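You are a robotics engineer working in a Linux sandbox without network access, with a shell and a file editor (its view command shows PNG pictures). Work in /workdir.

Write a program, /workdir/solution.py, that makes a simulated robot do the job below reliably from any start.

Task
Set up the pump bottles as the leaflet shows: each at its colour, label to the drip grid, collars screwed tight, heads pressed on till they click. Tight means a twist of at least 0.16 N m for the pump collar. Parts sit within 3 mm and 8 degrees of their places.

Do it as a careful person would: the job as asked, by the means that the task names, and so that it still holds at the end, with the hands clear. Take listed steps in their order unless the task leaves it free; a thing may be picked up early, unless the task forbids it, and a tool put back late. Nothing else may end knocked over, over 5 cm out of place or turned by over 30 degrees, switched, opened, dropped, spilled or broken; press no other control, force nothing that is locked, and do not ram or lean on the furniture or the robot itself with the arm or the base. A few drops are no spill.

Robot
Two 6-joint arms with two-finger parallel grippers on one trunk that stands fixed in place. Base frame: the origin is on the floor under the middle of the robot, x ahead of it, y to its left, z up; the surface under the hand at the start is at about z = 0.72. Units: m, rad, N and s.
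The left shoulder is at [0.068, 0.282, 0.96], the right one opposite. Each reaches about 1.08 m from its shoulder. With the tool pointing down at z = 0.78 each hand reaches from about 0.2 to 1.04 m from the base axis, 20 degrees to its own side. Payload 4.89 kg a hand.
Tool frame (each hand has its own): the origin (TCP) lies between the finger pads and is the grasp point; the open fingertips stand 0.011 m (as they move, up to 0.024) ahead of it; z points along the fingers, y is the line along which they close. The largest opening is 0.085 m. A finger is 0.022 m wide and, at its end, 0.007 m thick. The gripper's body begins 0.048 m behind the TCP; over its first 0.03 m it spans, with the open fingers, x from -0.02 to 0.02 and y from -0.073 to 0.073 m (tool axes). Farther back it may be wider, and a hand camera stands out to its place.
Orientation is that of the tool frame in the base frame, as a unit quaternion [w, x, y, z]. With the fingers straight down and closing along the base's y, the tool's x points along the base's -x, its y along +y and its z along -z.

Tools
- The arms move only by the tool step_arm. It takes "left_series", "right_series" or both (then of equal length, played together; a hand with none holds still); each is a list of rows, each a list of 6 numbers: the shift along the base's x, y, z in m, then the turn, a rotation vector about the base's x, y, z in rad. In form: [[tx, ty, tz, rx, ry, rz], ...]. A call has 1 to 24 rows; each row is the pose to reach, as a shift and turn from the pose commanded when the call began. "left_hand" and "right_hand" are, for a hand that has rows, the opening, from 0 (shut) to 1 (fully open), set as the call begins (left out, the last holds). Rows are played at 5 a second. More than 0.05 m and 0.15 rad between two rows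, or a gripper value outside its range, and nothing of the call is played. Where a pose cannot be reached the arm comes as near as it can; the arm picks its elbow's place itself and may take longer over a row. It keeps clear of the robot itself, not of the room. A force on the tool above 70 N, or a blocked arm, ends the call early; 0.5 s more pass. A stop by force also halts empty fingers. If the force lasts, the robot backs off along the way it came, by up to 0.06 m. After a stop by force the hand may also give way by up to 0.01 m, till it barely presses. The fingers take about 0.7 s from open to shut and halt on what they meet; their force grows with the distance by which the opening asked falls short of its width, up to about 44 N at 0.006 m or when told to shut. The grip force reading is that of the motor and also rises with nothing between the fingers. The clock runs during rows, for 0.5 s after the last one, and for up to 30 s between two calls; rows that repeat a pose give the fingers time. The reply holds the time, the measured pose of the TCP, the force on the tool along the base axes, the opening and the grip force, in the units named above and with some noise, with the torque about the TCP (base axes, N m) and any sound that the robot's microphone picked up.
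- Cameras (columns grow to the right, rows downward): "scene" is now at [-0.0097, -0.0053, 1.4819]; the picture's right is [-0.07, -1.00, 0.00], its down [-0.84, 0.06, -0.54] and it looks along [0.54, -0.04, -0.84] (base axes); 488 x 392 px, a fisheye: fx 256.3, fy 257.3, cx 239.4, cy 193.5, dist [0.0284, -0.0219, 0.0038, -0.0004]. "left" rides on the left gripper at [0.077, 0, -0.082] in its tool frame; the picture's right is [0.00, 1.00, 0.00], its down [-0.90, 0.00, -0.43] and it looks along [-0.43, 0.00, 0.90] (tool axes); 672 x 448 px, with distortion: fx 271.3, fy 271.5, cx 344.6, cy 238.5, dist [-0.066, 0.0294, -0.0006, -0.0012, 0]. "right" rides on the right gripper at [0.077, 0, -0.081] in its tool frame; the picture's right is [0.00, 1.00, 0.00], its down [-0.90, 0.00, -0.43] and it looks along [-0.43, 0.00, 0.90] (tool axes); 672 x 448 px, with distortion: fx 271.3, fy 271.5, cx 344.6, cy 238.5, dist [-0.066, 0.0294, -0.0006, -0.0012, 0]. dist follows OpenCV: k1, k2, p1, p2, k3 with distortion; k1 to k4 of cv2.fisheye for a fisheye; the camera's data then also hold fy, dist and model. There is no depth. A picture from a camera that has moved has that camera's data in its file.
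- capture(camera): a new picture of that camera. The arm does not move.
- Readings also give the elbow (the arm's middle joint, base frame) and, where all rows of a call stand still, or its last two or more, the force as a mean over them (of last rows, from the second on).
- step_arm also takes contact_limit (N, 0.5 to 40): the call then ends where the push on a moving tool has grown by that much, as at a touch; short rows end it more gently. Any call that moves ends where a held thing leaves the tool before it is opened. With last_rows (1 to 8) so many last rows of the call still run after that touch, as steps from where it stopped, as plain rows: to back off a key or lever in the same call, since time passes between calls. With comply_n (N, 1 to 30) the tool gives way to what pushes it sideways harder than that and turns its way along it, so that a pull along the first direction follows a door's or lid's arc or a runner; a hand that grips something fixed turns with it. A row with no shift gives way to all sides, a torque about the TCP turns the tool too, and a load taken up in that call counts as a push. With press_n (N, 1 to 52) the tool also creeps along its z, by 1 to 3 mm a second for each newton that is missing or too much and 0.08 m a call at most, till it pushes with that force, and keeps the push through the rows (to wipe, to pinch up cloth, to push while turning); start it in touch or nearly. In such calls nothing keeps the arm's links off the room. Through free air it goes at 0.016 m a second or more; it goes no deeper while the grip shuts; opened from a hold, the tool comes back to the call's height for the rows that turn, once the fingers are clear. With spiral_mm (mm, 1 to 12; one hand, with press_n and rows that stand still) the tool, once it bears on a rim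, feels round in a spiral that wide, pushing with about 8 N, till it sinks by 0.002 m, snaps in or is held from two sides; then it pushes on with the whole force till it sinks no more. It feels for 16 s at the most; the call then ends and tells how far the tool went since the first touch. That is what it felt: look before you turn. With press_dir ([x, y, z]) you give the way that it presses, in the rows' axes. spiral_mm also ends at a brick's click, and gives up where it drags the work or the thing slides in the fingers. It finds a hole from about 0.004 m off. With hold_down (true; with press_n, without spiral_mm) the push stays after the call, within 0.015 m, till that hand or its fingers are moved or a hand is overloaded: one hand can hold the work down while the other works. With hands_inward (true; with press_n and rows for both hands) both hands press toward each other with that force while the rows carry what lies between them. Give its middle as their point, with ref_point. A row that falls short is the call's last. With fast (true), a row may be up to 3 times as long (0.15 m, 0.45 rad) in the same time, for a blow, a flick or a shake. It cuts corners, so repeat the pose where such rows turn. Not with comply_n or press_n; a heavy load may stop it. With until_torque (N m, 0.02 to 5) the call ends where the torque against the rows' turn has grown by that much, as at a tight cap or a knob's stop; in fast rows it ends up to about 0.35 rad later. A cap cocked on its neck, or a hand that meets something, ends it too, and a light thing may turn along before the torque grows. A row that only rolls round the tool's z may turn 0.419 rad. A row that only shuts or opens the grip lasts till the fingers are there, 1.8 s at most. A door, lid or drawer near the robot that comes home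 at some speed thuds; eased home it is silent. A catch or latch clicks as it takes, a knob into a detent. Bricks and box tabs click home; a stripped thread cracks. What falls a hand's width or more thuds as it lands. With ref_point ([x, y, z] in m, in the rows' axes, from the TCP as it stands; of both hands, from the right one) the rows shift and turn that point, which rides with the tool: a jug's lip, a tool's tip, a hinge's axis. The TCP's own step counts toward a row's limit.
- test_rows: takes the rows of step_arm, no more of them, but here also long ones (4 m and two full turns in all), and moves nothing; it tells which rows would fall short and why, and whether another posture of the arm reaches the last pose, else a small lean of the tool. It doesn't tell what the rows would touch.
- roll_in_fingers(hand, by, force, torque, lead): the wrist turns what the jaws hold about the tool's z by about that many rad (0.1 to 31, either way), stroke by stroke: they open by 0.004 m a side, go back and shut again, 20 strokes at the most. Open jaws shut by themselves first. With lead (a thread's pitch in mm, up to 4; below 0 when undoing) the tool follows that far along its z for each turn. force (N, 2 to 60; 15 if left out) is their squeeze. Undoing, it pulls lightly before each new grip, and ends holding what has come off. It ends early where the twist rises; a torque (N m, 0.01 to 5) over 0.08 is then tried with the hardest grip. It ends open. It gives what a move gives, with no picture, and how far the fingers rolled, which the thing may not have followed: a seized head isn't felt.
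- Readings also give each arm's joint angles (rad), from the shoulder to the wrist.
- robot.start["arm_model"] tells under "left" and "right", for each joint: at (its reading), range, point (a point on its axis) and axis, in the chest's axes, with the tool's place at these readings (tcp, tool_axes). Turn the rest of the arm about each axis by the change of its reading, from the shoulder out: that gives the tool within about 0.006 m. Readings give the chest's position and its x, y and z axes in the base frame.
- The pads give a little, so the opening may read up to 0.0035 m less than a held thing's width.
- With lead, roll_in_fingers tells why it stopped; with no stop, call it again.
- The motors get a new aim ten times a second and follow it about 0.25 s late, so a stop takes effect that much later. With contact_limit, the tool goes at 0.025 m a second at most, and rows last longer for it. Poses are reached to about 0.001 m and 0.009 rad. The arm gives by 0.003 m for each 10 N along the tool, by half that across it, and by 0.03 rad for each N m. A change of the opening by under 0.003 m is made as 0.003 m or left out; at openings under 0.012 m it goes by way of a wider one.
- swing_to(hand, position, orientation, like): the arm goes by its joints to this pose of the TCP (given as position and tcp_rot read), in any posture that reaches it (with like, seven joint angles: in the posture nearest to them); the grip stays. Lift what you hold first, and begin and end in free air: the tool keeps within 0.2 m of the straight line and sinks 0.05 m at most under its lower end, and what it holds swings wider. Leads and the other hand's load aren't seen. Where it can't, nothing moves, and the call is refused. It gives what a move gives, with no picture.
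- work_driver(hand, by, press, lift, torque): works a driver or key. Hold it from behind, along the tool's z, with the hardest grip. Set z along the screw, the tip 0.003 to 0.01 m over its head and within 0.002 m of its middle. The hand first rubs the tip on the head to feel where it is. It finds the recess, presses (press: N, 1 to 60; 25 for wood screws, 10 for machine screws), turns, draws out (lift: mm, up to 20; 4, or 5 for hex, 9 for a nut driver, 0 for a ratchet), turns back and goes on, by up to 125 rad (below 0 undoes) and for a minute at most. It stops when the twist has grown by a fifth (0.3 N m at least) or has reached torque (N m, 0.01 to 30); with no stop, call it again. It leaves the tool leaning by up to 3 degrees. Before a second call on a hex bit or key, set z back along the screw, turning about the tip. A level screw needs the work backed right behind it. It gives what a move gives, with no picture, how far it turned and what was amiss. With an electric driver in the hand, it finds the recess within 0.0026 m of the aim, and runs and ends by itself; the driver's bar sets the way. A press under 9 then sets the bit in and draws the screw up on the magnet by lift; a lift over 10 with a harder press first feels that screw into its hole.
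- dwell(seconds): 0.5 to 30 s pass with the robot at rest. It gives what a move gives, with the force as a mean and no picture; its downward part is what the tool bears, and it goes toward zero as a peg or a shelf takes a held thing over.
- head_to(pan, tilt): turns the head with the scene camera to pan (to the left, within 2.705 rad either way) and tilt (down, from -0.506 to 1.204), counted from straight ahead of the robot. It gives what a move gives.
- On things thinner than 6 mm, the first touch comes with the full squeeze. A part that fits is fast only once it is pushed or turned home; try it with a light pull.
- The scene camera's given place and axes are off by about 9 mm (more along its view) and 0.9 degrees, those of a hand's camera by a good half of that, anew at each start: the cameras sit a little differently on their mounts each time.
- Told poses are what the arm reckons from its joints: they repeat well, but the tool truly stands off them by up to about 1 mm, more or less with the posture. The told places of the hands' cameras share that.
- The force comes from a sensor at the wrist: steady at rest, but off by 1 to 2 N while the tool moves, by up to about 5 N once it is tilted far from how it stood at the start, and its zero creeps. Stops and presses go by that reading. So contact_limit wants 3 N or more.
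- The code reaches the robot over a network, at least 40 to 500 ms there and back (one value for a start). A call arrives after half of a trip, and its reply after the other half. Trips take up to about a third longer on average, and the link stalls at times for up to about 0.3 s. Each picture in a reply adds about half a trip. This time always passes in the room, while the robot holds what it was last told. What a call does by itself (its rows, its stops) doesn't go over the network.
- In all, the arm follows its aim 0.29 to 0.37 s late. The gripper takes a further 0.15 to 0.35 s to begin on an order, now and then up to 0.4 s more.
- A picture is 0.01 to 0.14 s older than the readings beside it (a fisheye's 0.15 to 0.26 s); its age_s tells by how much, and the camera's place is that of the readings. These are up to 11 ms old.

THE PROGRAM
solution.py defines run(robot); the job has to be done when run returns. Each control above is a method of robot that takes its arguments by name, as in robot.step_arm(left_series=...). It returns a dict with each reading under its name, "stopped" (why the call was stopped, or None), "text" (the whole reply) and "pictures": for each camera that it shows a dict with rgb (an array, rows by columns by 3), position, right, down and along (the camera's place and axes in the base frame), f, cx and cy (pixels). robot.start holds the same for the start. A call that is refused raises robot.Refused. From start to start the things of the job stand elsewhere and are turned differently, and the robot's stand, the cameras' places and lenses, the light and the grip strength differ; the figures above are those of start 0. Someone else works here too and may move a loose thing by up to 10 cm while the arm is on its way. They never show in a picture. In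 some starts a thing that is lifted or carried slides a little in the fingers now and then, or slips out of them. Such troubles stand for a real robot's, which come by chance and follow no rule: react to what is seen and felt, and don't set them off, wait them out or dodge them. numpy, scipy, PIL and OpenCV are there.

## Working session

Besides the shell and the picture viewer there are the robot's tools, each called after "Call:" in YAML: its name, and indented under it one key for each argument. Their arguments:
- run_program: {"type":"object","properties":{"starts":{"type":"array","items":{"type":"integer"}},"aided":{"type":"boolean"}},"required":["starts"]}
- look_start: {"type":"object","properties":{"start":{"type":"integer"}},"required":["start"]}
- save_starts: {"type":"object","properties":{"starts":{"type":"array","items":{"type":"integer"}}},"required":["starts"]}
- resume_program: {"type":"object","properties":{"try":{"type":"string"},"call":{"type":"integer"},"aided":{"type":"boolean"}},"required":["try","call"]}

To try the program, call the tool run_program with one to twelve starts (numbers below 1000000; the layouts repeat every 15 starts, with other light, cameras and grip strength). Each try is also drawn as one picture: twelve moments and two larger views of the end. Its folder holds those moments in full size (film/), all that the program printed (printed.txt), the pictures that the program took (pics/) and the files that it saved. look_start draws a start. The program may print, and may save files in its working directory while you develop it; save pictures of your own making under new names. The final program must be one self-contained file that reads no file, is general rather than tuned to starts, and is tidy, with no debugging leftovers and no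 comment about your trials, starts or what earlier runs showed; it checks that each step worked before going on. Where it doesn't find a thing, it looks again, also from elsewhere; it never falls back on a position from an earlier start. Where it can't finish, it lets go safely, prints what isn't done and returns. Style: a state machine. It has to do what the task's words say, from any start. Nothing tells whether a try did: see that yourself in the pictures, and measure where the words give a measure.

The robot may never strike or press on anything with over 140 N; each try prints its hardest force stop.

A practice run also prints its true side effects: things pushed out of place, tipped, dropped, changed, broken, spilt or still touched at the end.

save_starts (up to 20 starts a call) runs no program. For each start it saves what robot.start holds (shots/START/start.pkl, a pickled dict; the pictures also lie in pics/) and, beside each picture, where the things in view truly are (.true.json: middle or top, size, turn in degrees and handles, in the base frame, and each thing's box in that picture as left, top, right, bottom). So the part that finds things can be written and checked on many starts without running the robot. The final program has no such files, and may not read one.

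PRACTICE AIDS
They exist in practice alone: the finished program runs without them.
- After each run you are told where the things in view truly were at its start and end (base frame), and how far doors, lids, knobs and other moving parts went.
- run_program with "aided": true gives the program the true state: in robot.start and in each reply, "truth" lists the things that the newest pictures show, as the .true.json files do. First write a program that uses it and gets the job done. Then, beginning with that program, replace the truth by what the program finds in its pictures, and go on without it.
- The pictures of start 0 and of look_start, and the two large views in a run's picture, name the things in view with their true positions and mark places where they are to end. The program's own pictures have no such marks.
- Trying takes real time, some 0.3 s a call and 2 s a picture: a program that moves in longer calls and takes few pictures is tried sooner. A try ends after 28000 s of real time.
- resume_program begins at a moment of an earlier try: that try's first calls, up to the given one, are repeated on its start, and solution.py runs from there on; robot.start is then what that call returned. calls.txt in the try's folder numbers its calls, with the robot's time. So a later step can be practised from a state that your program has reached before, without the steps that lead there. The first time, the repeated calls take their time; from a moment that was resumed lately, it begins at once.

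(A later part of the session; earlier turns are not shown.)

```bash
cd /workdir && ls && wc -l src/*.py && cat src/a_geom.py src/b_shapes.py
```

```text
__pycache__
build.sh
dev
pics
runs
shots
solution.py
src
start0
  246 src/a_geom.py
  127 src/b_shapes.py
  157 src/c_view.py
  161 src/d_search.py
  171 src/e_arm.py
  583 src/f_job.py
 1445 total
"""Sets up the pump bottles in their stand: drip grid, bottles, inserts, collars and heads.

The left arm does the work and finds everything with its own camera. Things are spotted by their
colours and placed by fitting their known shapes to the edges in the pictures.
"""

import enum
import itertools
from collections import Counter
from dataclasses import dataclass, replace
from functools import cached_property, lru_cache

import cv2
import numpy as np
from scipy.optimize import least_squares
from scipy.spatial.transform import Rotation

MM = 0.001
DEG = np.pi / 180
EX, EY, EZ = np.eye(3)


# ----------------------------------------------------------------------------------------------
# Geometry
# ----------------------------------------------------------------------------------------------

def unit(v):
    return v / np.maximum(np.linalg.norm(v, axis=-1, keepdims=True), 1e-12)


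def turn(vector):
    return cv2.Rodrigues(np.asarray(vector, float))[0]


def turn_of(matrix):
    return Rotation.from_matrix(matrix).as_rotvec()


def ramp(value, low, high):
    return np.clip((value - low) / (high - low), 0, 1)


def wrap(angle, period=2 * np.pi):
    return (angle + period / 2) % period - period / 2


class Pose:
    """A rigid frame: origin p and axes R (columns)."""

    def __init__(self, p=(0, 0, 0), R=np.eye(3)):
        self.p, self.R = np.array(p, float), np.array(R, float)

    @staticmethod
    def upright(x, y, z, yaw=0.0):
        return Pose((x, y, z), turn(EZ * yaw))

    def __matmul__(self, other):
        return Pose(self.at(other.p), self.R @ other.R)

    def inverse(self):
        return Pose(-self.p @ self.R, self.R.T)

    def at(self, local):
        return np.asarray(local, float) @ self.R.T + self.p

    def local(self, points):
        return (np.asarray(points, float) - self.p) @ self.R

    def shifted(self, shift):
        return Pose(self.p + shift, self.R)

    def raised(self, height):
        return self.shifted(EZ * height)

    def spun(self, angle):
        """Turned about the vertical through its own origin."""
        return Pose(self.p, turn(EZ * angle) @ self.R)

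    def twisted(self, twist):
        """Moved by a twist: the shift of the base's origin, then a rotation vector."""
        spin, at = twist[3:], self.p
        return Pose(at + twist[:3] + np.cross(spin, at), turn(spin) @ self.R)

    @property
    def yaw(self):
        return np.arctan2(self.R[1, 0] - self.R[0, 1], self.R[0, 0] + self.R[1, 1])

    @property
    def lean(self):
        return np.arccos(np.clip(self.R[2, 2], -1, 1))

    def distance(self, other):
        return np.linalg.norm(self.p - other.p)

    def level_distance(self, other):
        return np.linalg.norm(self.p[:2] - other.p[:2])

    def angle(self, other):
        return np.linalg.norm(turn_of(self.R @ other.R.T))


def slide(direction, spread):
    """A freedom of a fit: a shift along a direction, with its expected spread."""
    return np.r_[direction, 0, 0, 0] * spread


def swing(axis, pivot, spread):
    """A freedom of a fit: a turn about an axis through a pivot, with its expected spread."""
    return np.r_[np.cross(pivot, axis), axis] * spread


# ----------------------------------------------------------------------------------------------
# Shapes: edges to look for, and solids that hide them (given in mm)
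# ----------------------------------------------------------------------------------------------

class Shape:
    def __init__(self, spacing=2.0):
        self.spacing = spacing * MM
        self.points, self.tangents, self.facings = np.zeros((3, 0, 3))
        self.radii = np.zeros(0)
        self.solids, self.hollows = [], []
        self.low, self.high = np.full(3, np.inf), np.full(3, -np.inf)

    def _add(self, points, tangents, radius=0.0, facing=(0, 0, 0)):
        self.points = np.vstack([self.points, points])
        self.tangents = np.vstack([self.tangents, np.broadcast_to(tangents, points.shape)])
        self.facings = np.vstack([self.facings, np.broadcast_to(facing, points.shape)])
        self.radii = np.r_[self.radii, np.full(len(points), radius)]

    def line(self, a, b, radius=0.0, facing=(0, 0, 0)):
        """A sharp edge or, with a radius, the outlines of a rod (of its quarter that faces one way)."""
        a, b = np.array(a) * MM, np.array(b) * MM
        n = max(1, int(np.linalg.norm(b - a) / self.spacing + 0.37))
        points = a + np.outer((np.arange(n) + 1) / (n + 1), b - a)
        for side in ((1, -1) if radius else (0,)):
            self._add(points, unit(b - a), side * radius * MM, facing)

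    def rectangle(self, middle, a, b, trim=1.0):
        middle, a, b = (np.array(v, float) for v in (middle, a, b))
        for along, across in ((a, b), (b, a)):
            along = along - unit(along) * trim
            for side in (-1, 1):
                self.line(middle + side * across - along, middle + side * across + along)

    def circle(self, z, radius, rounding=0.0, upward=1):
        """A sharp circular edge or, with a rounding, the outlines of the rounded upper or lower edge of a drum."""
        n = max(16, 4 * int(1.57 * radius * MM / self.spacing + 0.63))
        angle = (np.arange(n) + 0.5) * 2 * np.pi / n
        outward = np.c_[np.cos(angle), np.sin(angle), np.zeros(n)]
        points = (outward * (radius - rounding) + EZ * (z - upward * rounding)) * MM
        for side in ((1, -1) if rounding else (0,)):
            self._add(points, np.cross(EZ, outward), side * rounding * MM, abs(side) * unit(outward + EZ * upward))

    def _solid(self, depth, low, high, hollow):
        (self.hollows if hollow else self.solids).append(depth)
        self.low, self.high = np.minimum(self.low, low), np.maximum(self.high, high)

    def block(self, low, high, rounding=0.0, hollow=False):
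        low, high, r = np.array(low) * MM, np.array(high) * MM, rounding * MM

        def depth(p):
            q = np.abs(p - (low + high) / 2) - (high - low) / 2 + r
            return r - np.linalg.norm(np.maximum(q, 0), axis=-1) - np.minimum(q.max(-1), 0)
        self._solid(depth, low, high, hollow)

    def rounded_block(self, low, high, rounding):
        """A solid block with its outline."""
        self.block(low, high, rounding)
        middle, half = np.add(low, high) / 2, np.subtract(high, low) / 2 - rounding
        for axis, first, second in itertools.product(range(3), (-1, 1), (-1, 1)):
            facing, along = np.roll([0, first, second], axis), np.eye(3)[axis]
            self.line(middle + (facing - along) * half, middle + (facing + along) * half, rounding, unit(facing))

    def drum(self, z0, z1, radius, rounding=0.0, hollow=False):
        z0, z1, radius, r = z0 * MM, z1 * MM, radius * MM, rounding * MM

        def depth(p):
            a = np.hypot(p[..., 0], p[..., 1]) - radius + r
            b = np.abs(p[..., 2] - (z0 + z1) / 2) - (z1 - z0) / 2 + r
            return r - np.hypot(np.maximum(a, 0), np.maximum(b, 0)) - np.minimum(np.maximum(a, b), 0)
        self._solid(depth, (-radius, -radius, z0), (radius, radius, z1), hollow)

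    def rounded_drum(self, z0, z1, radius, rounding):
        """A solid drum with its outline."""
        self.drum(z0, z1, radius, rounding)
        self.circle(z0, radius, rounding, -1)
        self.circle(z1, radius, rounding, 1)
        self.line((0, 0, z0 + rounding), (0, 0, z1 - rounding), radius)

    def depth(self, points):
        """How deep points lie inside the shape; below zero, how far outside."""
        depth = np.max([solid(points) for solid in self.solids], axis=0)
        for hollow in self.hollows:
            depth = np.minimum(depth, -hollow(points))
        return depth

    @cached_property
    def skin(self):
        """Points spread over the shape's surface."""
        axes = [np.linspace(a, b, int((b - a) / (4 * MM)) + 2) for a, b in zip(self.low, self.high)]
        points = np.stack(np.meshgrid(*axes), -1).reshape(-1, 3)
        return points[np.abs(self.depth(points) - 1 * MM) < 2 * MM]

    def edges(self, eye):
        """The edge points that show from a point of the shape's own frame, and their directions."""
        sight = eye - self.points
        sight = sight - self.tangents * np.sum(sight * self.tangents, 1, keepdims=True)
        sine = np.clip(np.abs(self.radii) / np.linalg.norm(sight, axis=1), 0, 1)[:, None]
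        aside = np.cross(self.tangents, unit(sight)) * np.sign(self.radii)[:, None]
        outward = aside * np.sqrt(1 - sine ** 2) + unit(sight) * sine
        points = self.points + np.abs(self.radii)[:, None] * outward
        shown = np.sum((outward - 0.7 * self.facings) * self.facings, 1) >= 0
        shown &= ~self.hides(points, eye, -0.15 * MM)
        return points[shown], self.tangents[shown]

    def hides(self, points, eye, margin):
        """Which points have this shape, grown by a margin, between them and the eye."""
        ray = eye - points
        ray = np.where(np.abs(ray) < 1e-9, 1e-9, ray)
        pad = max(margin, 0)
        a, b = (self.low - pad - points) / ray, (self.high + pad - points) / ray
        near, far = np.maximum(np.minimum(a, b).max(1), 0), np.minimum(np.maximum(a, b).min(1), 1)
        crossing = np.flatnonzero(near < far)
        steps = near[crossing, None] + (far - near)[crossing, None] * np.linspace(0, 1, 28) ** 1.6
        depth = self.depth(points[crossing, None] + steps[..., None] * ray[crossing, None])
        hidden = np.zeros(len(points), bool)
        hidden[crossing] = depth.max(1) > -margin
        return hidden


class Assembly:
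    """Shapes that move as one, each with its pose in their common frame."""

    def __init__(self, parts):
        self.parts = parts

    def edges(self, eye):
        edges = [shape.edges(place.local(eye)) for shape, place in self.parts]
        points = np.vstack([place.at(points) for (_, place), (points, _) in zip(self.parts, edges)])
        tangents = np.vstack([tangents @ place.R.T for (_, place), (_, tangents) in zip(self.parts, edges)])
        owners = np.repeat(np.arange(len(edges)), [len(points) for points, _ in edges])
        shown = np.ones(len(points), bool)
        for number, (shape, place) in enumerate(self.parts):
            others = shown & (owners != number)
            shown[others] = ~shape.hides(place.local(points[others]), place.local(eye), 0.6 * MM)
        return points[shown], tangents[shown]


# ----------------------------------------------------------------------------------------------
# The things of the job. Each stands on its frame's origin; label, spout and grid face its -y.
# ----------------------------------------------------------------------------------------------

TABLE_Z = 0.720
TRAY_Z = TABLE_Z + 4 * MM
RACK_Z = TABLE_Z + 93 * MM
POCKET_X = (-75.0, 0.0, 75.0)
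POCKET_Y = 32.15
GRID_Y = -43.0
STAND_FLOOR = 12.0
STAND_TOP = 40.0
BAR_PITCH = 9.32
BOTTLE_HEIGHT = 114.0
COLLAR_SEAT, THREAD_START = 102.0, 110.8
HEAD_SEAT, STEM_TOP = 135.5, 144.3
THREAD_LEAD = 3 * MM / (2 * np.pi)
COLOURS = ("teal", "orange", "purple")


def stand_shape():
    s = Shape(4)
    s.block((-117, -2, 0), (117, 69, STAND_TOP))
    s.block((-117, -68.7, 0), (117, 69, STAND_FLOOR))
    s.block((-100.5, GRID_Y - 23.5, 0), (100.5, GRID_Y + 23.5, 16.6))
    s.block((-95.8, GRID_Y - 18.8, STAND_FLOOR), (95.8, GRID_Y + 18.8, 30), hollow=True)
    for x in POCKET_X:
        s.block((x - 23.2, POCKET_Y - 23.2, STAND_FLOOR), (x + 23.2, POCKET_Y + 23.2, 60), hollow=True)
        s.rectangle((x, POCKET_Y, STAND_TOP), (23.2, 0, 0), (0, 23.2, 0))
        s.rectangle((x, 1.87, STAND_TOP + 0.2), (20, 0, 0), (0, 4.27, 0))
        s.line((x - 19, -2.4, 24.4), (x + 19, -2.4, 24.4))
        for side in (-20, 20):
            s.line((x + side, -2.4, 24.4), (x + side, -2.4, STAND_TOP))
    s.line((-117, 69, STAND_TOP), (117, 69, STAND_TOP))
    for side in (-117, 117):
        s.line((side, -2, STAND_TOP), (side, 69, STAND_TOP))
        s.line((side, -68.7, STAND_FLOOR), (side, -2, STAND_FLOOR))
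    s.rectangle((0, GRID_Y, 16.6), (95.8, 0, 0), (0, 18.8, 0))
    s.rectangle((0, GRID_Y, 16.6), (100.5, 0, 0), (0, 23.5, 0))
    return s


def grid_shape():
    s = Shape(6)
    s.rounded_block((-95, -18, 0), (95, 18, 14), 1.0)
    for x in np.arange(-9, 10) * BAR_PITCH:
        s.rectangle((x, 0, 14), (2.25, 0, 0), (0, 16, 0))
    return s


def bottle_shape():
    s = Shape(3)
    s.rounded_block((-22.55, -22.55, 0), (22.55, 22.55, 98.2), 5.4)
    s.rectangle((0, -22.7, 64), (16.6, 0, 0), (0, 0, 21.15))
    s.spacing = 1.5 * MM
    s.drum(97, BOTTLE_HEIGHT, 12)
    s.drum(98, 120, 8, hollow=True)
    s.circle(BOTTLE_HEIGHT, 8)
    s.circle(BOTTLE_HEIGHT - 0.3, 12)
    s.line((0, 0, 100), (0, 0, 113), 12)
    return s


def insert_shape():
    """Its origin is under the flange."""
    s = Shape(1.5)
    for bottom, top, radius in ((0, 3, 12), (0, 17, 7), (14, 31, 3.5), (-29, 2, 7.25), (-84, -26, 2.3)):
        s.rounded_drum(bottom, top, radius, 1)
    return s


def collar_shape():
    s = Shape(1.5)
    s.drum(0, 17, 15.15)
    s.drum(-1, 30, 7.3, hollow=True)
    s.circle(17, 15.15)
    s.circle(17, 7.3)
    return s


def head_shape():
    s = Shape(1.5)
    s.drum(0, 16, 10.35)
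    s.block((-2.8, -29, 10.05), (2.8, 0, 15.65), 2.8)
    s.circle(16, 10.35)
    s.circle(0, 10.35)
    s.line((0, 0, 0), (0, 0, 16), 10.35)
    s.line((0, -11, 12.85), (0, -25, 12.85), 2.8)
    return s


def rack_shape():
    """The bridge in which the inserts hang; its origin is on its top."""
    s = Shape()
    s.block((-95, -18, -12), (95, 18, -1.5))
    for side in (-91, 91):
        s.block((side - 4, -18, -89), (side + 4, 18, -1.5))
    return s


def fingertip(opening):
    """How far the fingertips stand ahead of the TCP at this opening."""
    link = 57.15 * MM
    return 24.3 * MM - link + np.sqrt(link ** 2 - (opening / 2 - 5.2 * MM) ** 2)


@lru_cache
def gripper_shape(opening, with_camera=False):
    """In the tool's frame."""
    s = Shape()
    if with_camera:
        s.block((30, -25, -115), (100, 25, -65))
    half, tip = opening / 2 / MM, fingertip(opening) / MM
    for side in (-1, 1):
        for width, inner, outer, back, front in ((11, half, half + 7.5, tip - 38, tip),
                                                 (8, half + 1, half + 13.5, tip - 50, tip - 7),
                                                 (19, half + 2, half + 17, tip - 60, tip - 42),
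                                                 (19, min(half + 2, half / 2 + 9), 70, tip - 100, tip - 54)):
            s.block((-width, min(side * inner, side * outer), back), (width, max(side * inner, side * outer), front))
    s.block((-30, -40, -130), (30, 40, -68))
    return s


STAND, RACK, GRID, BOTTLE = stand_shape(), rack_shape(), grid_shape(), bottle_shape()
INSERT, COLLAR, HEAD = insert_shape(), collar_shape(), head_shape()
```

```bash
cd /workdir && cat src/c_view.py src/d_search.py
```

```text
# ----------------------------------------------------------------------------------------------
# Pictures, and fitting shapes to their edges
# ----------------------------------------------------------------------------------------------

def told_pose(picture):
    axes = np.column_stack([picture["right"], picture["down"], picture["along"]])
    return Pose(picture["position"], Rotation.from_matrix(axes).as_matrix())


class View:
    """A picture of a hand camera. The mount is the camera's true pose in its told pose."""

    def __init__(self, picture, mount, screens=()):
        self.rgb = np.asarray(picture["rgb"], np.float32)
        gain = np.clip(195 / max(np.percentile(self.rgb.mean(-1), 90), 1), 1, 3)
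        self.smooth = cv2.GaussianBlur(self.rgb * np.float32(gain), (0, 0), 0.6)
        self.told = told_pose(picture)
        self.camera = self.told @ mount
        self.focal = np.array([picture["f"], picture["fy"]])
        self.centre = np.array([picture["cx"], picture["cy"]])
        self.dist = np.array(picture["dist"], float)
        self.size = np.array(self.rgb.shape[1::-1])
        self.screens = list(screens)

    @property
    def mount(self):
        return self.told.inverse() @ self.camera

    @cached_property
    def features(self):
        """Maps of how teal, purple, orange, colourless and dark the picture is."""
        level = np.log(self.smooth + 8)
        red, blue = level[..., 0] - level[..., 1], level[..., 2] - level[..., 1]
        maps = {"teal": ramp(-red - np.maximum(blue, 0), 0.18, 0.5),
                "purple": ramp(np.minimum(2 * red, blue), 0.12, 0.32),
                "orange": ramp(np.minimum(1.5 * red, -blue), 0.42, 0.58),
                "grey": 1 - ramp(np.hypot(red, blue), 0.1, 0.25),
                "dark": -level.mean(-1)}
        maps["vivid"] = np.max([maps[colour] for colour in COLOURS], axis=0)
        return maps

    def feature(self, name, points):
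        return self.sample(self.project(points), self.features[name])

    def project(self, points, camera=None):
        local = (camera or self.camera).local(points)
        xy = np.clip(local[..., :2] / np.maximum(local[..., 2:], 1e-4), -3, 3)
        x, y = xy[..., 0], xy[..., 1]
        k1, k2, p1, p2, k3 = self.dist
        r2 = x * x + y * y
        gain = 1 + r2 * (k1 + r2 * (k2 + r2 * k3))
        bent = np.stack([x * gain + 2 * p1 * x * y + p2 * (r2 + 2 * x * x),
                         y * gain + 2 * p2 * x * y + p1 * (r2 + 2 * y * y)], -1)
        return bent * self.focal + self.centre

    def inside(self, pixels, border=3):
        return np.all((pixels >= border) & (pixels <= self.size - 1 - border), axis=-1)

    def sample(self, pixels, image=None):
        image = self.smooth if image is None else image
        flat = np.asarray(pixels, np.float32).reshape(-1, 2)
        padded = np.resize(flat, (len(flat) // 1024 + 1, 1024, 2))
        values = cv2.remap(image, padded, None, cv2.INTER_LINEAR, borderMode=cv2.BORDER_REPLICATE)
        return values.reshape(-1, *image.shape[2:])[:len(flat)].reshape(*pixels.shape[:-1], *image.shape[2:])

    def sees(self, points, screens=()):
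        """Which points lie in the picture with none of the known things before them."""
        seen = self.inside(self.project(points))
        for shape, pose in (*self.screens, *screens):
            seen &= ~shape.hides(pose.local(points), pose.local(self.camera.p), 1.2 * MM)
        return seen

    def outline(self, shape, pose, screens=()):
        """The shape's visible edge points (own frame), their pixels and the edges' normals there."""
        points, tangents = shape.edges(pose.local(self.camera.p))
        keep = self.sees(pose.at(points), screens)
        points, tangents = points[keep], tangents[keep]
        pixels = self.project(pose.at(points))
        along = unit(self.project(pose.at(points + tangents * 1e-4)) - pixels)
        return points, pixels, along[:, ::-1] * (1, -1)

    def find_edges(self, pixels, normals, reach):
        """Offset of the best edge within reach of each pixel along its normal, and its strength."""
        offsets = np.arange(-reach - 1.5, reach + 1.6, 0.5)
        along = normals[:, ::-1] * (1, -1)
        line = pixels[:, None] + offsets[:, None] * normals[:, None]
        profile = sum(self.sample(line + side * along[:, None]) for side in (-1.2, 0, 1.2)) / 3
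        slope = np.linalg.norm(profile[:, 2:] - profile[:, :-2], axis=-1)
        before, here, after = slope[:, :-2], slope[:, 1:-1], slope[:, 2:]
        offsets = offsets[2:-2]
        worth = np.where((here >= before) & (here > after), np.sqrt(here), 0) * np.exp(-0.7 * (offsets / reach) ** 2)
        best = np.arange(len(pixels)), worth.argmax(1)
        curve = np.minimum(before[best] - 2 * here[best] + after[best], -1e-6)
        found = offsets[best[1]] + 0.25 * (before[best] - after[best]) / curve
        strength = np.where(worth[best] > 0, here[best], 0)
        return np.where(strength > 0, found, 0), strength


@dataclass
class Fit:
    """Outcome of a fit: the pose, how many edge points were expected and the share that was found."""
    pose: Pose
    count: int
    support: float

    @property
    def evidence(self):
        return self.count * (self.support - 0.35)


def fit_shape(shape, pose, views, freedoms, reaches=(5, 3, 2, 1.5), screens=(), mount_spread=None):
    """Move a shape within its freedoms until its edges lie on those of the pictures.

    With mount_spread the camera's mount is fitted along with it and the views are updated.
    """
    freedoms = np.array(freedoms)
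    n = len(freedoms)
    amounts = np.zeros(n + (0 if mount_spread is None else 6))
    first_mount = views[0].mount

    def poses(x):
        if mount_spread is None:
            return pose.twisted(x[:n] @ freedoms), first_mount
        change = x[n:] * mount_spread
        return pose.twisted(x[:n] @ freedoms), first_mount @ Pose(change[:3], turn(change[3:]))

    def misses(x, matches):
        placed, mount = poses(x)
        return np.concatenate([np.sum((view.project(placed.at(points), view.told @ mount) - found) * normals, 1)
                               for view, points, normals, found in matches])

    for reach in reaches:
        matches, strengths = [], []
        for view in views:
            points, pixels, normals = view.outline(shape, poses(amounts)[0], screens)
            if len(points):
                offsets, strength = view.find_edges(pixels, normals, reach)
                matches.append((view, points, normals, pixels + offsets[:, None] * normals))
                strengths.append(strength)
        if not matches:
            return Fit(pose, 0, 0.0)
        strength = np.concatenate(strengths)
        trust = np.clip((strength - 3) / 20, 0, 1)
        miss = misses(amounts, matches)
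        slopes = np.column_stack([(misses(amounts + 1e-3 * e, matches) - miss) / 1e-3 for e in np.eye(len(amounts))])
        step = np.zeros(len(amounts))
        for scale in reach * np.array([0.8, 0.6, 0.4, 0.3, 0.25, 0.25]):
            weights = trust / (1 + ((miss + slopes @ step) / scale) ** 2) ** 2
            step = -np.linalg.solve(slopes.T * weights @ slopes + np.eye(len(step)), slopes.T * weights @ miss + amounts)
        amounts = amounts + step
        if mount_spread is not None:
            for view in views:
                view.camera = view.told @ poses(amounts)[1]
    found = (np.abs(misses(amounts, matches)) < 0.8) & (strength > 7)
    return Fit(poses(amounts)[0], len(found), found.mean())


# ----------------------------------------------------------------------------------------------
# Finding things: spotted by their colours, then placed by their edges
# ----------------------------------------------------------------------------------------------

FLOORS = (TRAY_Z, TABLE_Z)


def ring(radius, z, count=8):
    angle = np.arange(count) * 2 * np.pi / count
    return [(radius * np.cos(a), radius * np.sin(a), z) for a in angle]


def lattice(xs, ys, zs):
    return list(itertools.product(*map(np.atleast_1d, (xs, ys, zs))))


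class Clue:
    """A feature that is stronger, by about the full amount, at some points of a thing than at others (mm)."""

    def __init__(self, feature, inside, outside, full, needed=True):
        self.feature, self.least = feature, -np.inf if needed else 0.4
        self.points = np.array(inside + outside) * MM
        self.weights = np.r_[np.ones(len(inside)) / len(inside), -np.ones(len(outside)) / max(len(outside), 1)] / full

    def rate(self, view, origins, yaws):
        c, s = np.cos(yaws)[:, None], np.sin(yaws)[:, None]
        x, y, z = self.points.T
        points = origins[:, None] + np.stack([c * x - s * y, s * x + c * y, 0 * c + z], -1)
        return np.clip(view.feature(self.feature, points) @ self.weights, self.least, 1.5)


@dataclass(eq=False)
class Look:
    """How a thing looks. Its first clue doesn't depend on how it is turned."""
    shape: Shape
    clues: list
    yaws: range         # degrees: the turns that look different
    floors: tuple       # the heights at which it can stand
    support: float      # the share of its edges that must be found
    spacing: float      # how near two of them can stand
    lookalikes: tuple = ()  # other poses, in its own frame, that are easily taken for the true one
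    reaches: tuple = (5, 3, 2, 1.5)     # pixels: how far from where it was spotted its edges are sought


def bottle_look(colour):
    return Look(BOTTLE, [
        Clue(colour, ring(17, 98), ring(42, 98), 0.7),
        Clue("vivid", ring(14, 3), [], 0.8),
        Clue("dark", ring(3, 114, 4), ring(10, 114), 0.3, needed=False),
        Clue(colour, lattice((-19, 0, 19), (-19, 19), 98) + lattice((-19, 19), 0, 98),
             lattice((-28, 28), (-12, 12), 98) + lattice((-12, 12), (-28, 28), 98), 0.6),
        Clue("grey", lattice((-13, 13), -22.7, (48, 64, 80)), lattice((-20, 20), -22.7, (48, 64, 80)), 0.5, needed=False)],
        range(0, 360, 6), FLOORS, 0.5, 40 * MM, tuple(Pose().spun(k * np.pi / 2) for k in (1, 2, 3)))


TABS = [lattice((x - 14, x, x + 14), (1, 3), STAND_TOP) for x in POCKET_X]
STAND_LOOK = Look(STAND, [
    Clue("vivid", ring(2, STAND_TOP, 3), ring(27, STAND_TOP, 6), 0.7),
    *[Clue("vivid", tab, lattice((x - 27, x + 27), 2, STAND_TOP) + lattice(x, -22, STAND_TOP), 0.8)
      for tab, x in zip(TABS, POCKET_X)],
    Clue("dark", lattice(POCKET_X, (22, 42), STAND_TOP), lattice(POCKET_X, (-38, -48), STAND_FLOOR), 0.3, needed=False)],
    range(0, 360, 2), (TABLE_Z,), 0.6, 130 * MM, reaches=(8, 5, 3, 2, 1.5))
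GRID_LOOK = Look(GRID, [
    Clue("grey", ring(10, 14, 4), ring(45, 14), 0.7),
    Clue("grey", lattice(range(-80, 81, 40), (-13, 13), 14), lattice(range(-80, 81, 40), (-27, 27), 10), 0.9),
    *[Clue("grey", lattice(side * np.array([86, 90, 93]), (-8, 8), 14),
           lattice(side * np.array([98, 101, 105]), (-8, 8), 10), 0.8) for side in (-1, 1)]],
    range(0, 180, 3), FLOORS, 0.55, 100 * MM, tuple(Pose((k * BAR_PITCH * MM, 0, 0)) for k in (-2, -1, 1, 2)))
INSERT_LOOK = Look(INSERT, [
    Clue("grey", ring(9, 2), ring(16, 0), 0.8),
    Clue("grey", lattice(0, 0, (15, 28)), [], 0.9),
    Clue("dark", ring(16, 0), ring(3, 3, 3) + ring(1, 28, 3), 0.3)], range(1), (RACK_Z,), 0.5, 22 * MM)
COLLAR_LOOK = Look(COLLAR, [
    Clue("dark", ring(3.5, 17, 4), ring(11.3, 17), 1.4),
    Clue("grey", ring(11.3, 17), ring(23, 10), 0.6)], range(1), FLOORS, 0.6, 28 * MM)
HEAD_LOOK = Look(HEAD, [
    Clue("dark", ring(7, 13, 6), ring(20, 9), 0.7),
    Clue("dark", ring(18, 13, 12), ring(7, 13, 6) + ring(26, 13, 6), -0.3),
    Clue("grey", ring(6, 14, 6), ring(20, 9), 0.7),
    Clue("dark", lattice(0, (-17, -21, -25), 13), lattice((-8, 8), (-17, -21, -25), 13), 0.6)],
    range(0, 360, 6), FLOORS, 0.55, 20 * MM)


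def standing(pose, spread=4 * MM, height=0.4 * MM):
    """The freedoms of a thing that stands upright."""
    return [slide(EX, spread), slide(EY, spread), slide(EZ, height), swing(EZ, pose.p, 8 * DEG)]


def adrift(pose):
    """The freedoms of a thing as seen by a camera whose own pose is in doubt."""
    return standing(pose, 8 * MM, 8 * MM) + [swing(axis, pose.p, 1 * DEG) for axis in (EX, EY)]


def spot(look, view, centre, radius, screens, most=5):
    """The places within a circle at which a picture's colours best suit a thing, with their scores."""
    x, y = (a.ravel() for a in np.meshgrid(*[np.arange(-radius, radius, 2 * MM)] * 2))
    origins = (np.c_[x, y, 0 * x] + (centre[0], centre[1], look.floors[0]))[np.hypot(x, y) < radius]
    middle = EZ * look.clues[0].points[0, 2]
    origins = origins[view.inside(view.project(origins + middle), 8)]
    yaws, score = np.zeros(len(origins)), np.ones(len(origins))
    for number, clue in enumerate(look.clues):
        if number == 1:
            best = np.argsort(-score)[:3000]
            best = np.repeat(best[view.sees(origins[best] + middle, screens)], len(look.yaws))
            origins, score, yaws = origins[best], score[best], np.resize(look.yaws, len(best)) * DEG
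        rating = clue.rate(view, origins, yaws)
        origins, yaws, score = (a[rating > 0.3] for a in (origins, yaws, score * rating))
    spots = []
    while len(score) and len(spots) < most:
        best = score.argmax()
        spots.append((score[best], Pose.upright(*origins[best], yaws[best])))
        apart = np.linalg.norm(origins - origins[best], axis=1) > 15 * MM
        apart |= np.abs(wrap(yaws - yaws[best])) > 150 * DEG
        origins, yaws, score = origins[apart], yaws[apart], score[apart]
    return spots


def find(look, views, centre, radius, screens=(), hints=(), freedoms=standing):
    """All things of one look within a circle, the surest first. Hints are poses to try in any case."""
    def fit(pose):
        return fit_shape(look.shape, pose, views, freedoms(pose), look.reaches, screens)

    fits = []
    spots = sorted((s for view in views for s in spot(look, view, centre, radius, screens)), key=lambda s: -s[0])
    for pose in [*hints, *(pose for _, pose in spots[:16])]:
        if not any(other.pose.distance(pose) < 4 * MM and other.support > look.support + 0.1 for other in fits):
            first = fit(pose)
            if first.evidence > 0:
                best = max([first] + [fit(first.pose @ other) for other in look.lookalikes], key=lambda f: f.evidence)
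                if best.support > look.support and best.count > 40:
                    fits.append(best)
    found = []
    for best in sorted(fits, key=lambda f: -f.evidence):
        if all(best.pose.distance(other.pose) > look.spacing for other in found):
            found.append(best)
    return found


def calibrate_mount(views, stand):
    """Correct the views' mount so that the stand shows in one place from all of them; gives the stand's fit."""
    spread = np.array([5 * MM, 5 * MM, 9 * MM, DEG, DEG, DEG])
    marks = np.array(lattice((-100, 0, 100), 55, STAND_TOP) + lattice((-100, 100), -55, STAND_FLOOR)) * MM
    sightings = [(view, view.project(fit.pose.at(marks))) for view in views
                 for fit in find(STAND_LOOK, [view], stand.p, 40 * MM, freedoms=adrift)[:1] if fit.support > 0.7]
    if len(sightings) < 3:
        return Fit(stand, 0, 0.0)

    def poses(x):
        return Pose(x[:3], turn(x[3:6])), stand.shifted((x[6], x[7], 0)).spun(x[8])

    def misses(x):
        mount, placed = poses(x)
        return np.r_[np.ravel([view.project(placed.at(marks), view.told @ mount) - seen for view, seen in sightings]),
                     x[:6] / spread]

    mount, stand = poses(least_squares(misses, np.zeros(9), loss="soft_l1", x_scale=0.01).x)
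    for view in views:
        view.camera = view.told @ mount
    return fit_shape(STAND, stand, views, standing(stand), (3, 2, 1.5, 1.5), mount_spread=spread)
```

```bash
cd /workdir && cat src/e_arm.py
```

```text
# ----------------------------------------------------------------------------------------------
# The arms
# ----------------------------------------------------------------------------------------------

FULL_OPENING = 0.085
SHOULDER = np.array([0.06, 0.42, 0.96])     # where the first two axes of the left arm meet
LONGEST_STRETCH = 0.803
GIVE = 0.5 * MM                             # how far the arm yields to a newton along the tool


def tool_axes(heading, tilt=0.0):
    """The tool pointing down, then leant by tilt toward a heading; its camera trails behind."""
    return turn(EZ * heading) @ turn(-EY * tilt) @ np.diag([-1.0, 1.0, -1.0])


def heading_of(tool):
    return np.arctan2(-tool.R[0, 1], tool.R[1, 1])


def posture(tool):
    """For a pose of the left tool: the way that the arm points, and what upper arm and forearm must span."""
    along = tool.R[:, 2]
    wrist = tool.p - along * 0.242 - SHOULDER
    bearing = np.arctan2(wrist[1], wrist[0]) + np.arcsin(min(0.134 / np.hypot(wrist[0], wrist[1]), 1))
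    across = turn(EZ * bearing) @ EY
    span = wrist - 0.1 * unit(np.cross(along, across))
    return bearing, np.linalg.norm(span - across * (span @ across))


def roll_of(tool):
    """About the angle of the wrist's last joint."""
    return wrap(heading_of(tool) - posture(tool)[0])


def reachable(tool):
    return posture(tool)[1] < LONGEST_STRETCH and abs(roll_of(tool)) < 2.8


def within_reach(tool):
    """The pose, drawn toward the shoulder as far as the arm's length demands."""
    for _ in range(100):
        if posture(tool)[1] < LONGEST_STRETCH:
            break
        tool = tool.shifted(unit((SHOULDER - tool.p) * (1, 1, 0)) * 4 * MM)
    return tool


def backed(tool, height):
    """The pose that much higher on the line along which the open fingers come and go."""
    way = EZ - tool.R[:, 2]
    return tool.shifted(way * height / way[2])


class Stopped(Exception):
    """A move ended early that was not meant to."""


class Arm:
    def __init__(self, robot, side):
        self.robot, self.side = robot, side
        self.reply = robot.start
        self.pose = self.measured()
        self.mount = Pose()
        self.told_mounts = []
        self._note_camera(robot.start["pictures"][side])

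    def reading(self, name):
        return np.array(self.reply[f"{self.side}_{name}"])

    def measured(self):
        w, x, y, z = self.reading("tcp_rot")
        return Pose(self.reading("position"), Rotation.from_quat([x, y, z, w]).as_matrix())

    @property
    def opening(self):
        return float(self.reading("opening"))

    @property
    def wrist(self):
        return self.reading("joint angles")[-1]

    @property
    def push(self):
        return self.reading("ft_force")[2]

    @property
    def twist(self):
        return self.reading("ft_torque")[2]

    @property
    def heard_click(self):
        sounds = [line for line in self.reply["text"].splitlines() if "heard" in line]
        return any("snap" in line or "click" in line for line in sounds)

    def _note_camera(self, picture):
        """Average the camera's told place on the tool; it then gives the tool's pose with less noise."""
        told = told_pose(picture)
        self.told_mounts.append(self.measured().inverse() @ told)
        turns = Rotation.from_matrix([m.R for m in self.told_mounts])
        self.told_mount = Pose(np.median([m.p for m in self.told_mounts], 0), turns.mean().as_matrix())
        self.pose = told @ self.told_mount.inverse()

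    def look(self):
        picture = self.robot.capture(camera=self.side)["pictures"][self.side]
        self._note_camera(picture)
        return View(picture, self.mount, [(gripper_shape(round(self.opening, 4)), self.pose)])

    def vantage(self, point, heading, tilt, distance):
        """The tool's pose from which the camera sees a point from this far, clear of the fingers."""
        axes = tool_axes(heading, tilt)
        camera = Pose(R=axes) @ self.told_mount
        return within_reach(Pose(point - camera.at(unit(np.array([0, -0.14, 1])) * distance), axes))

    def step(self, rows, opening=None, **options):
        """One call with rows that count from the pose commanded last; tells whether they ran to their end."""
        options[f"{self.side}_series"] = np.asarray(rows, float).tolist()
        if opening is not None:
            options[f"{self.side}_hand"] = float(np.clip(opening / FULL_OPENING, 0, 1))
        self.reply = self.robot.step_arm(**options)
        self.pose = self.measured()
        if self.reply["stopped"] and not options.keys() & {"contact_limit", "until_torque", "press_n"}:
            raise Stopped(self.reply["stopped"])
        return not self.reply["stopped"]

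    def rest(self, rows=3, **options):
        return self.step(np.zeros((rows, 6)), **options)

    def set_fingers(self, opening):
        self.rest(1, opening=opening)

    def move(self, *goals, stride=0.04, rest=2, **options):
        """Go through the goals in straight lines, a stride for each row, and rest at the last."""
        poses, start = [], self.pose
        for goal in goals:
            spin = turn_of(goal.R @ start.R.T)
            n = int(max(start.distance(goal) / stride, np.linalg.norm(spin) / 0.125)) + 1
            poses += [Pose(start.p + (goal.p - start.p) * k / n, turn(spin * k / n) @ start.R) for k in range(1, n + 1)]
            start = goal
        poses += [start] * rest
        for first in range(0, len(poses), 24):
            batch = poses[first:first + 24]
            if not self.step([np.r_[p.p - self.pose.p, turn_of(p.R @ self.pose.R.T)] for p in batch], **options):
                return False
            if self.pose.distance(batch[-1]) < 1.5 * MM:
                self.pose = batch[-1]
        return True

    def travel(self, goal, height, **options):
        """Go to a pose by way of a height, turning the way that the wrist's range allows."""
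        start, end = (within_reach(p.raised(max(height - p.p[2], 0))) for p in (self.pose, goal))
        spin = roll_of(end) - roll_of(start) + wrap(posture(end)[0] - posture(start)[0])
        lean = turn_of(end.spun(-spin).R @ start.R.T)
        shares = np.linspace(0, 1, int(abs(spin) / 1.2) + 2)
        way = [Pose(start.p + (end.p - start.p) * k, turn(lean * k) @ start.R).spun(spin * k) for k in shares]
        self.move(*map(within_reach, way), goal, **options)
        if self.pose.distance(goal) > 10 * MM:
            raise Stopped("the arm fell short")

    def roll(self, angle, rise=0.0, pace=0.4, **options):
        """Turn the upright tool about its axis in one call, rising evenly."""
        n = int(np.ceil(abs(angle) / pace - 1e-6)) or 1
        shares = np.minimum(np.arange(1, min(n + 2, 24) + 1) / n, 1)
        return self.step(np.outer(shares, (0, 0, rise, 0, 0, angle)), **options)

    def ease(self, free_push):
        """Back off until the tool no longer bears on what is under it."""
        for _ in range(3):
            if self.push - free_push > 2:
                self.move(self.pose.raised(0.9 * GIVE * (self.push - free_push)))
```

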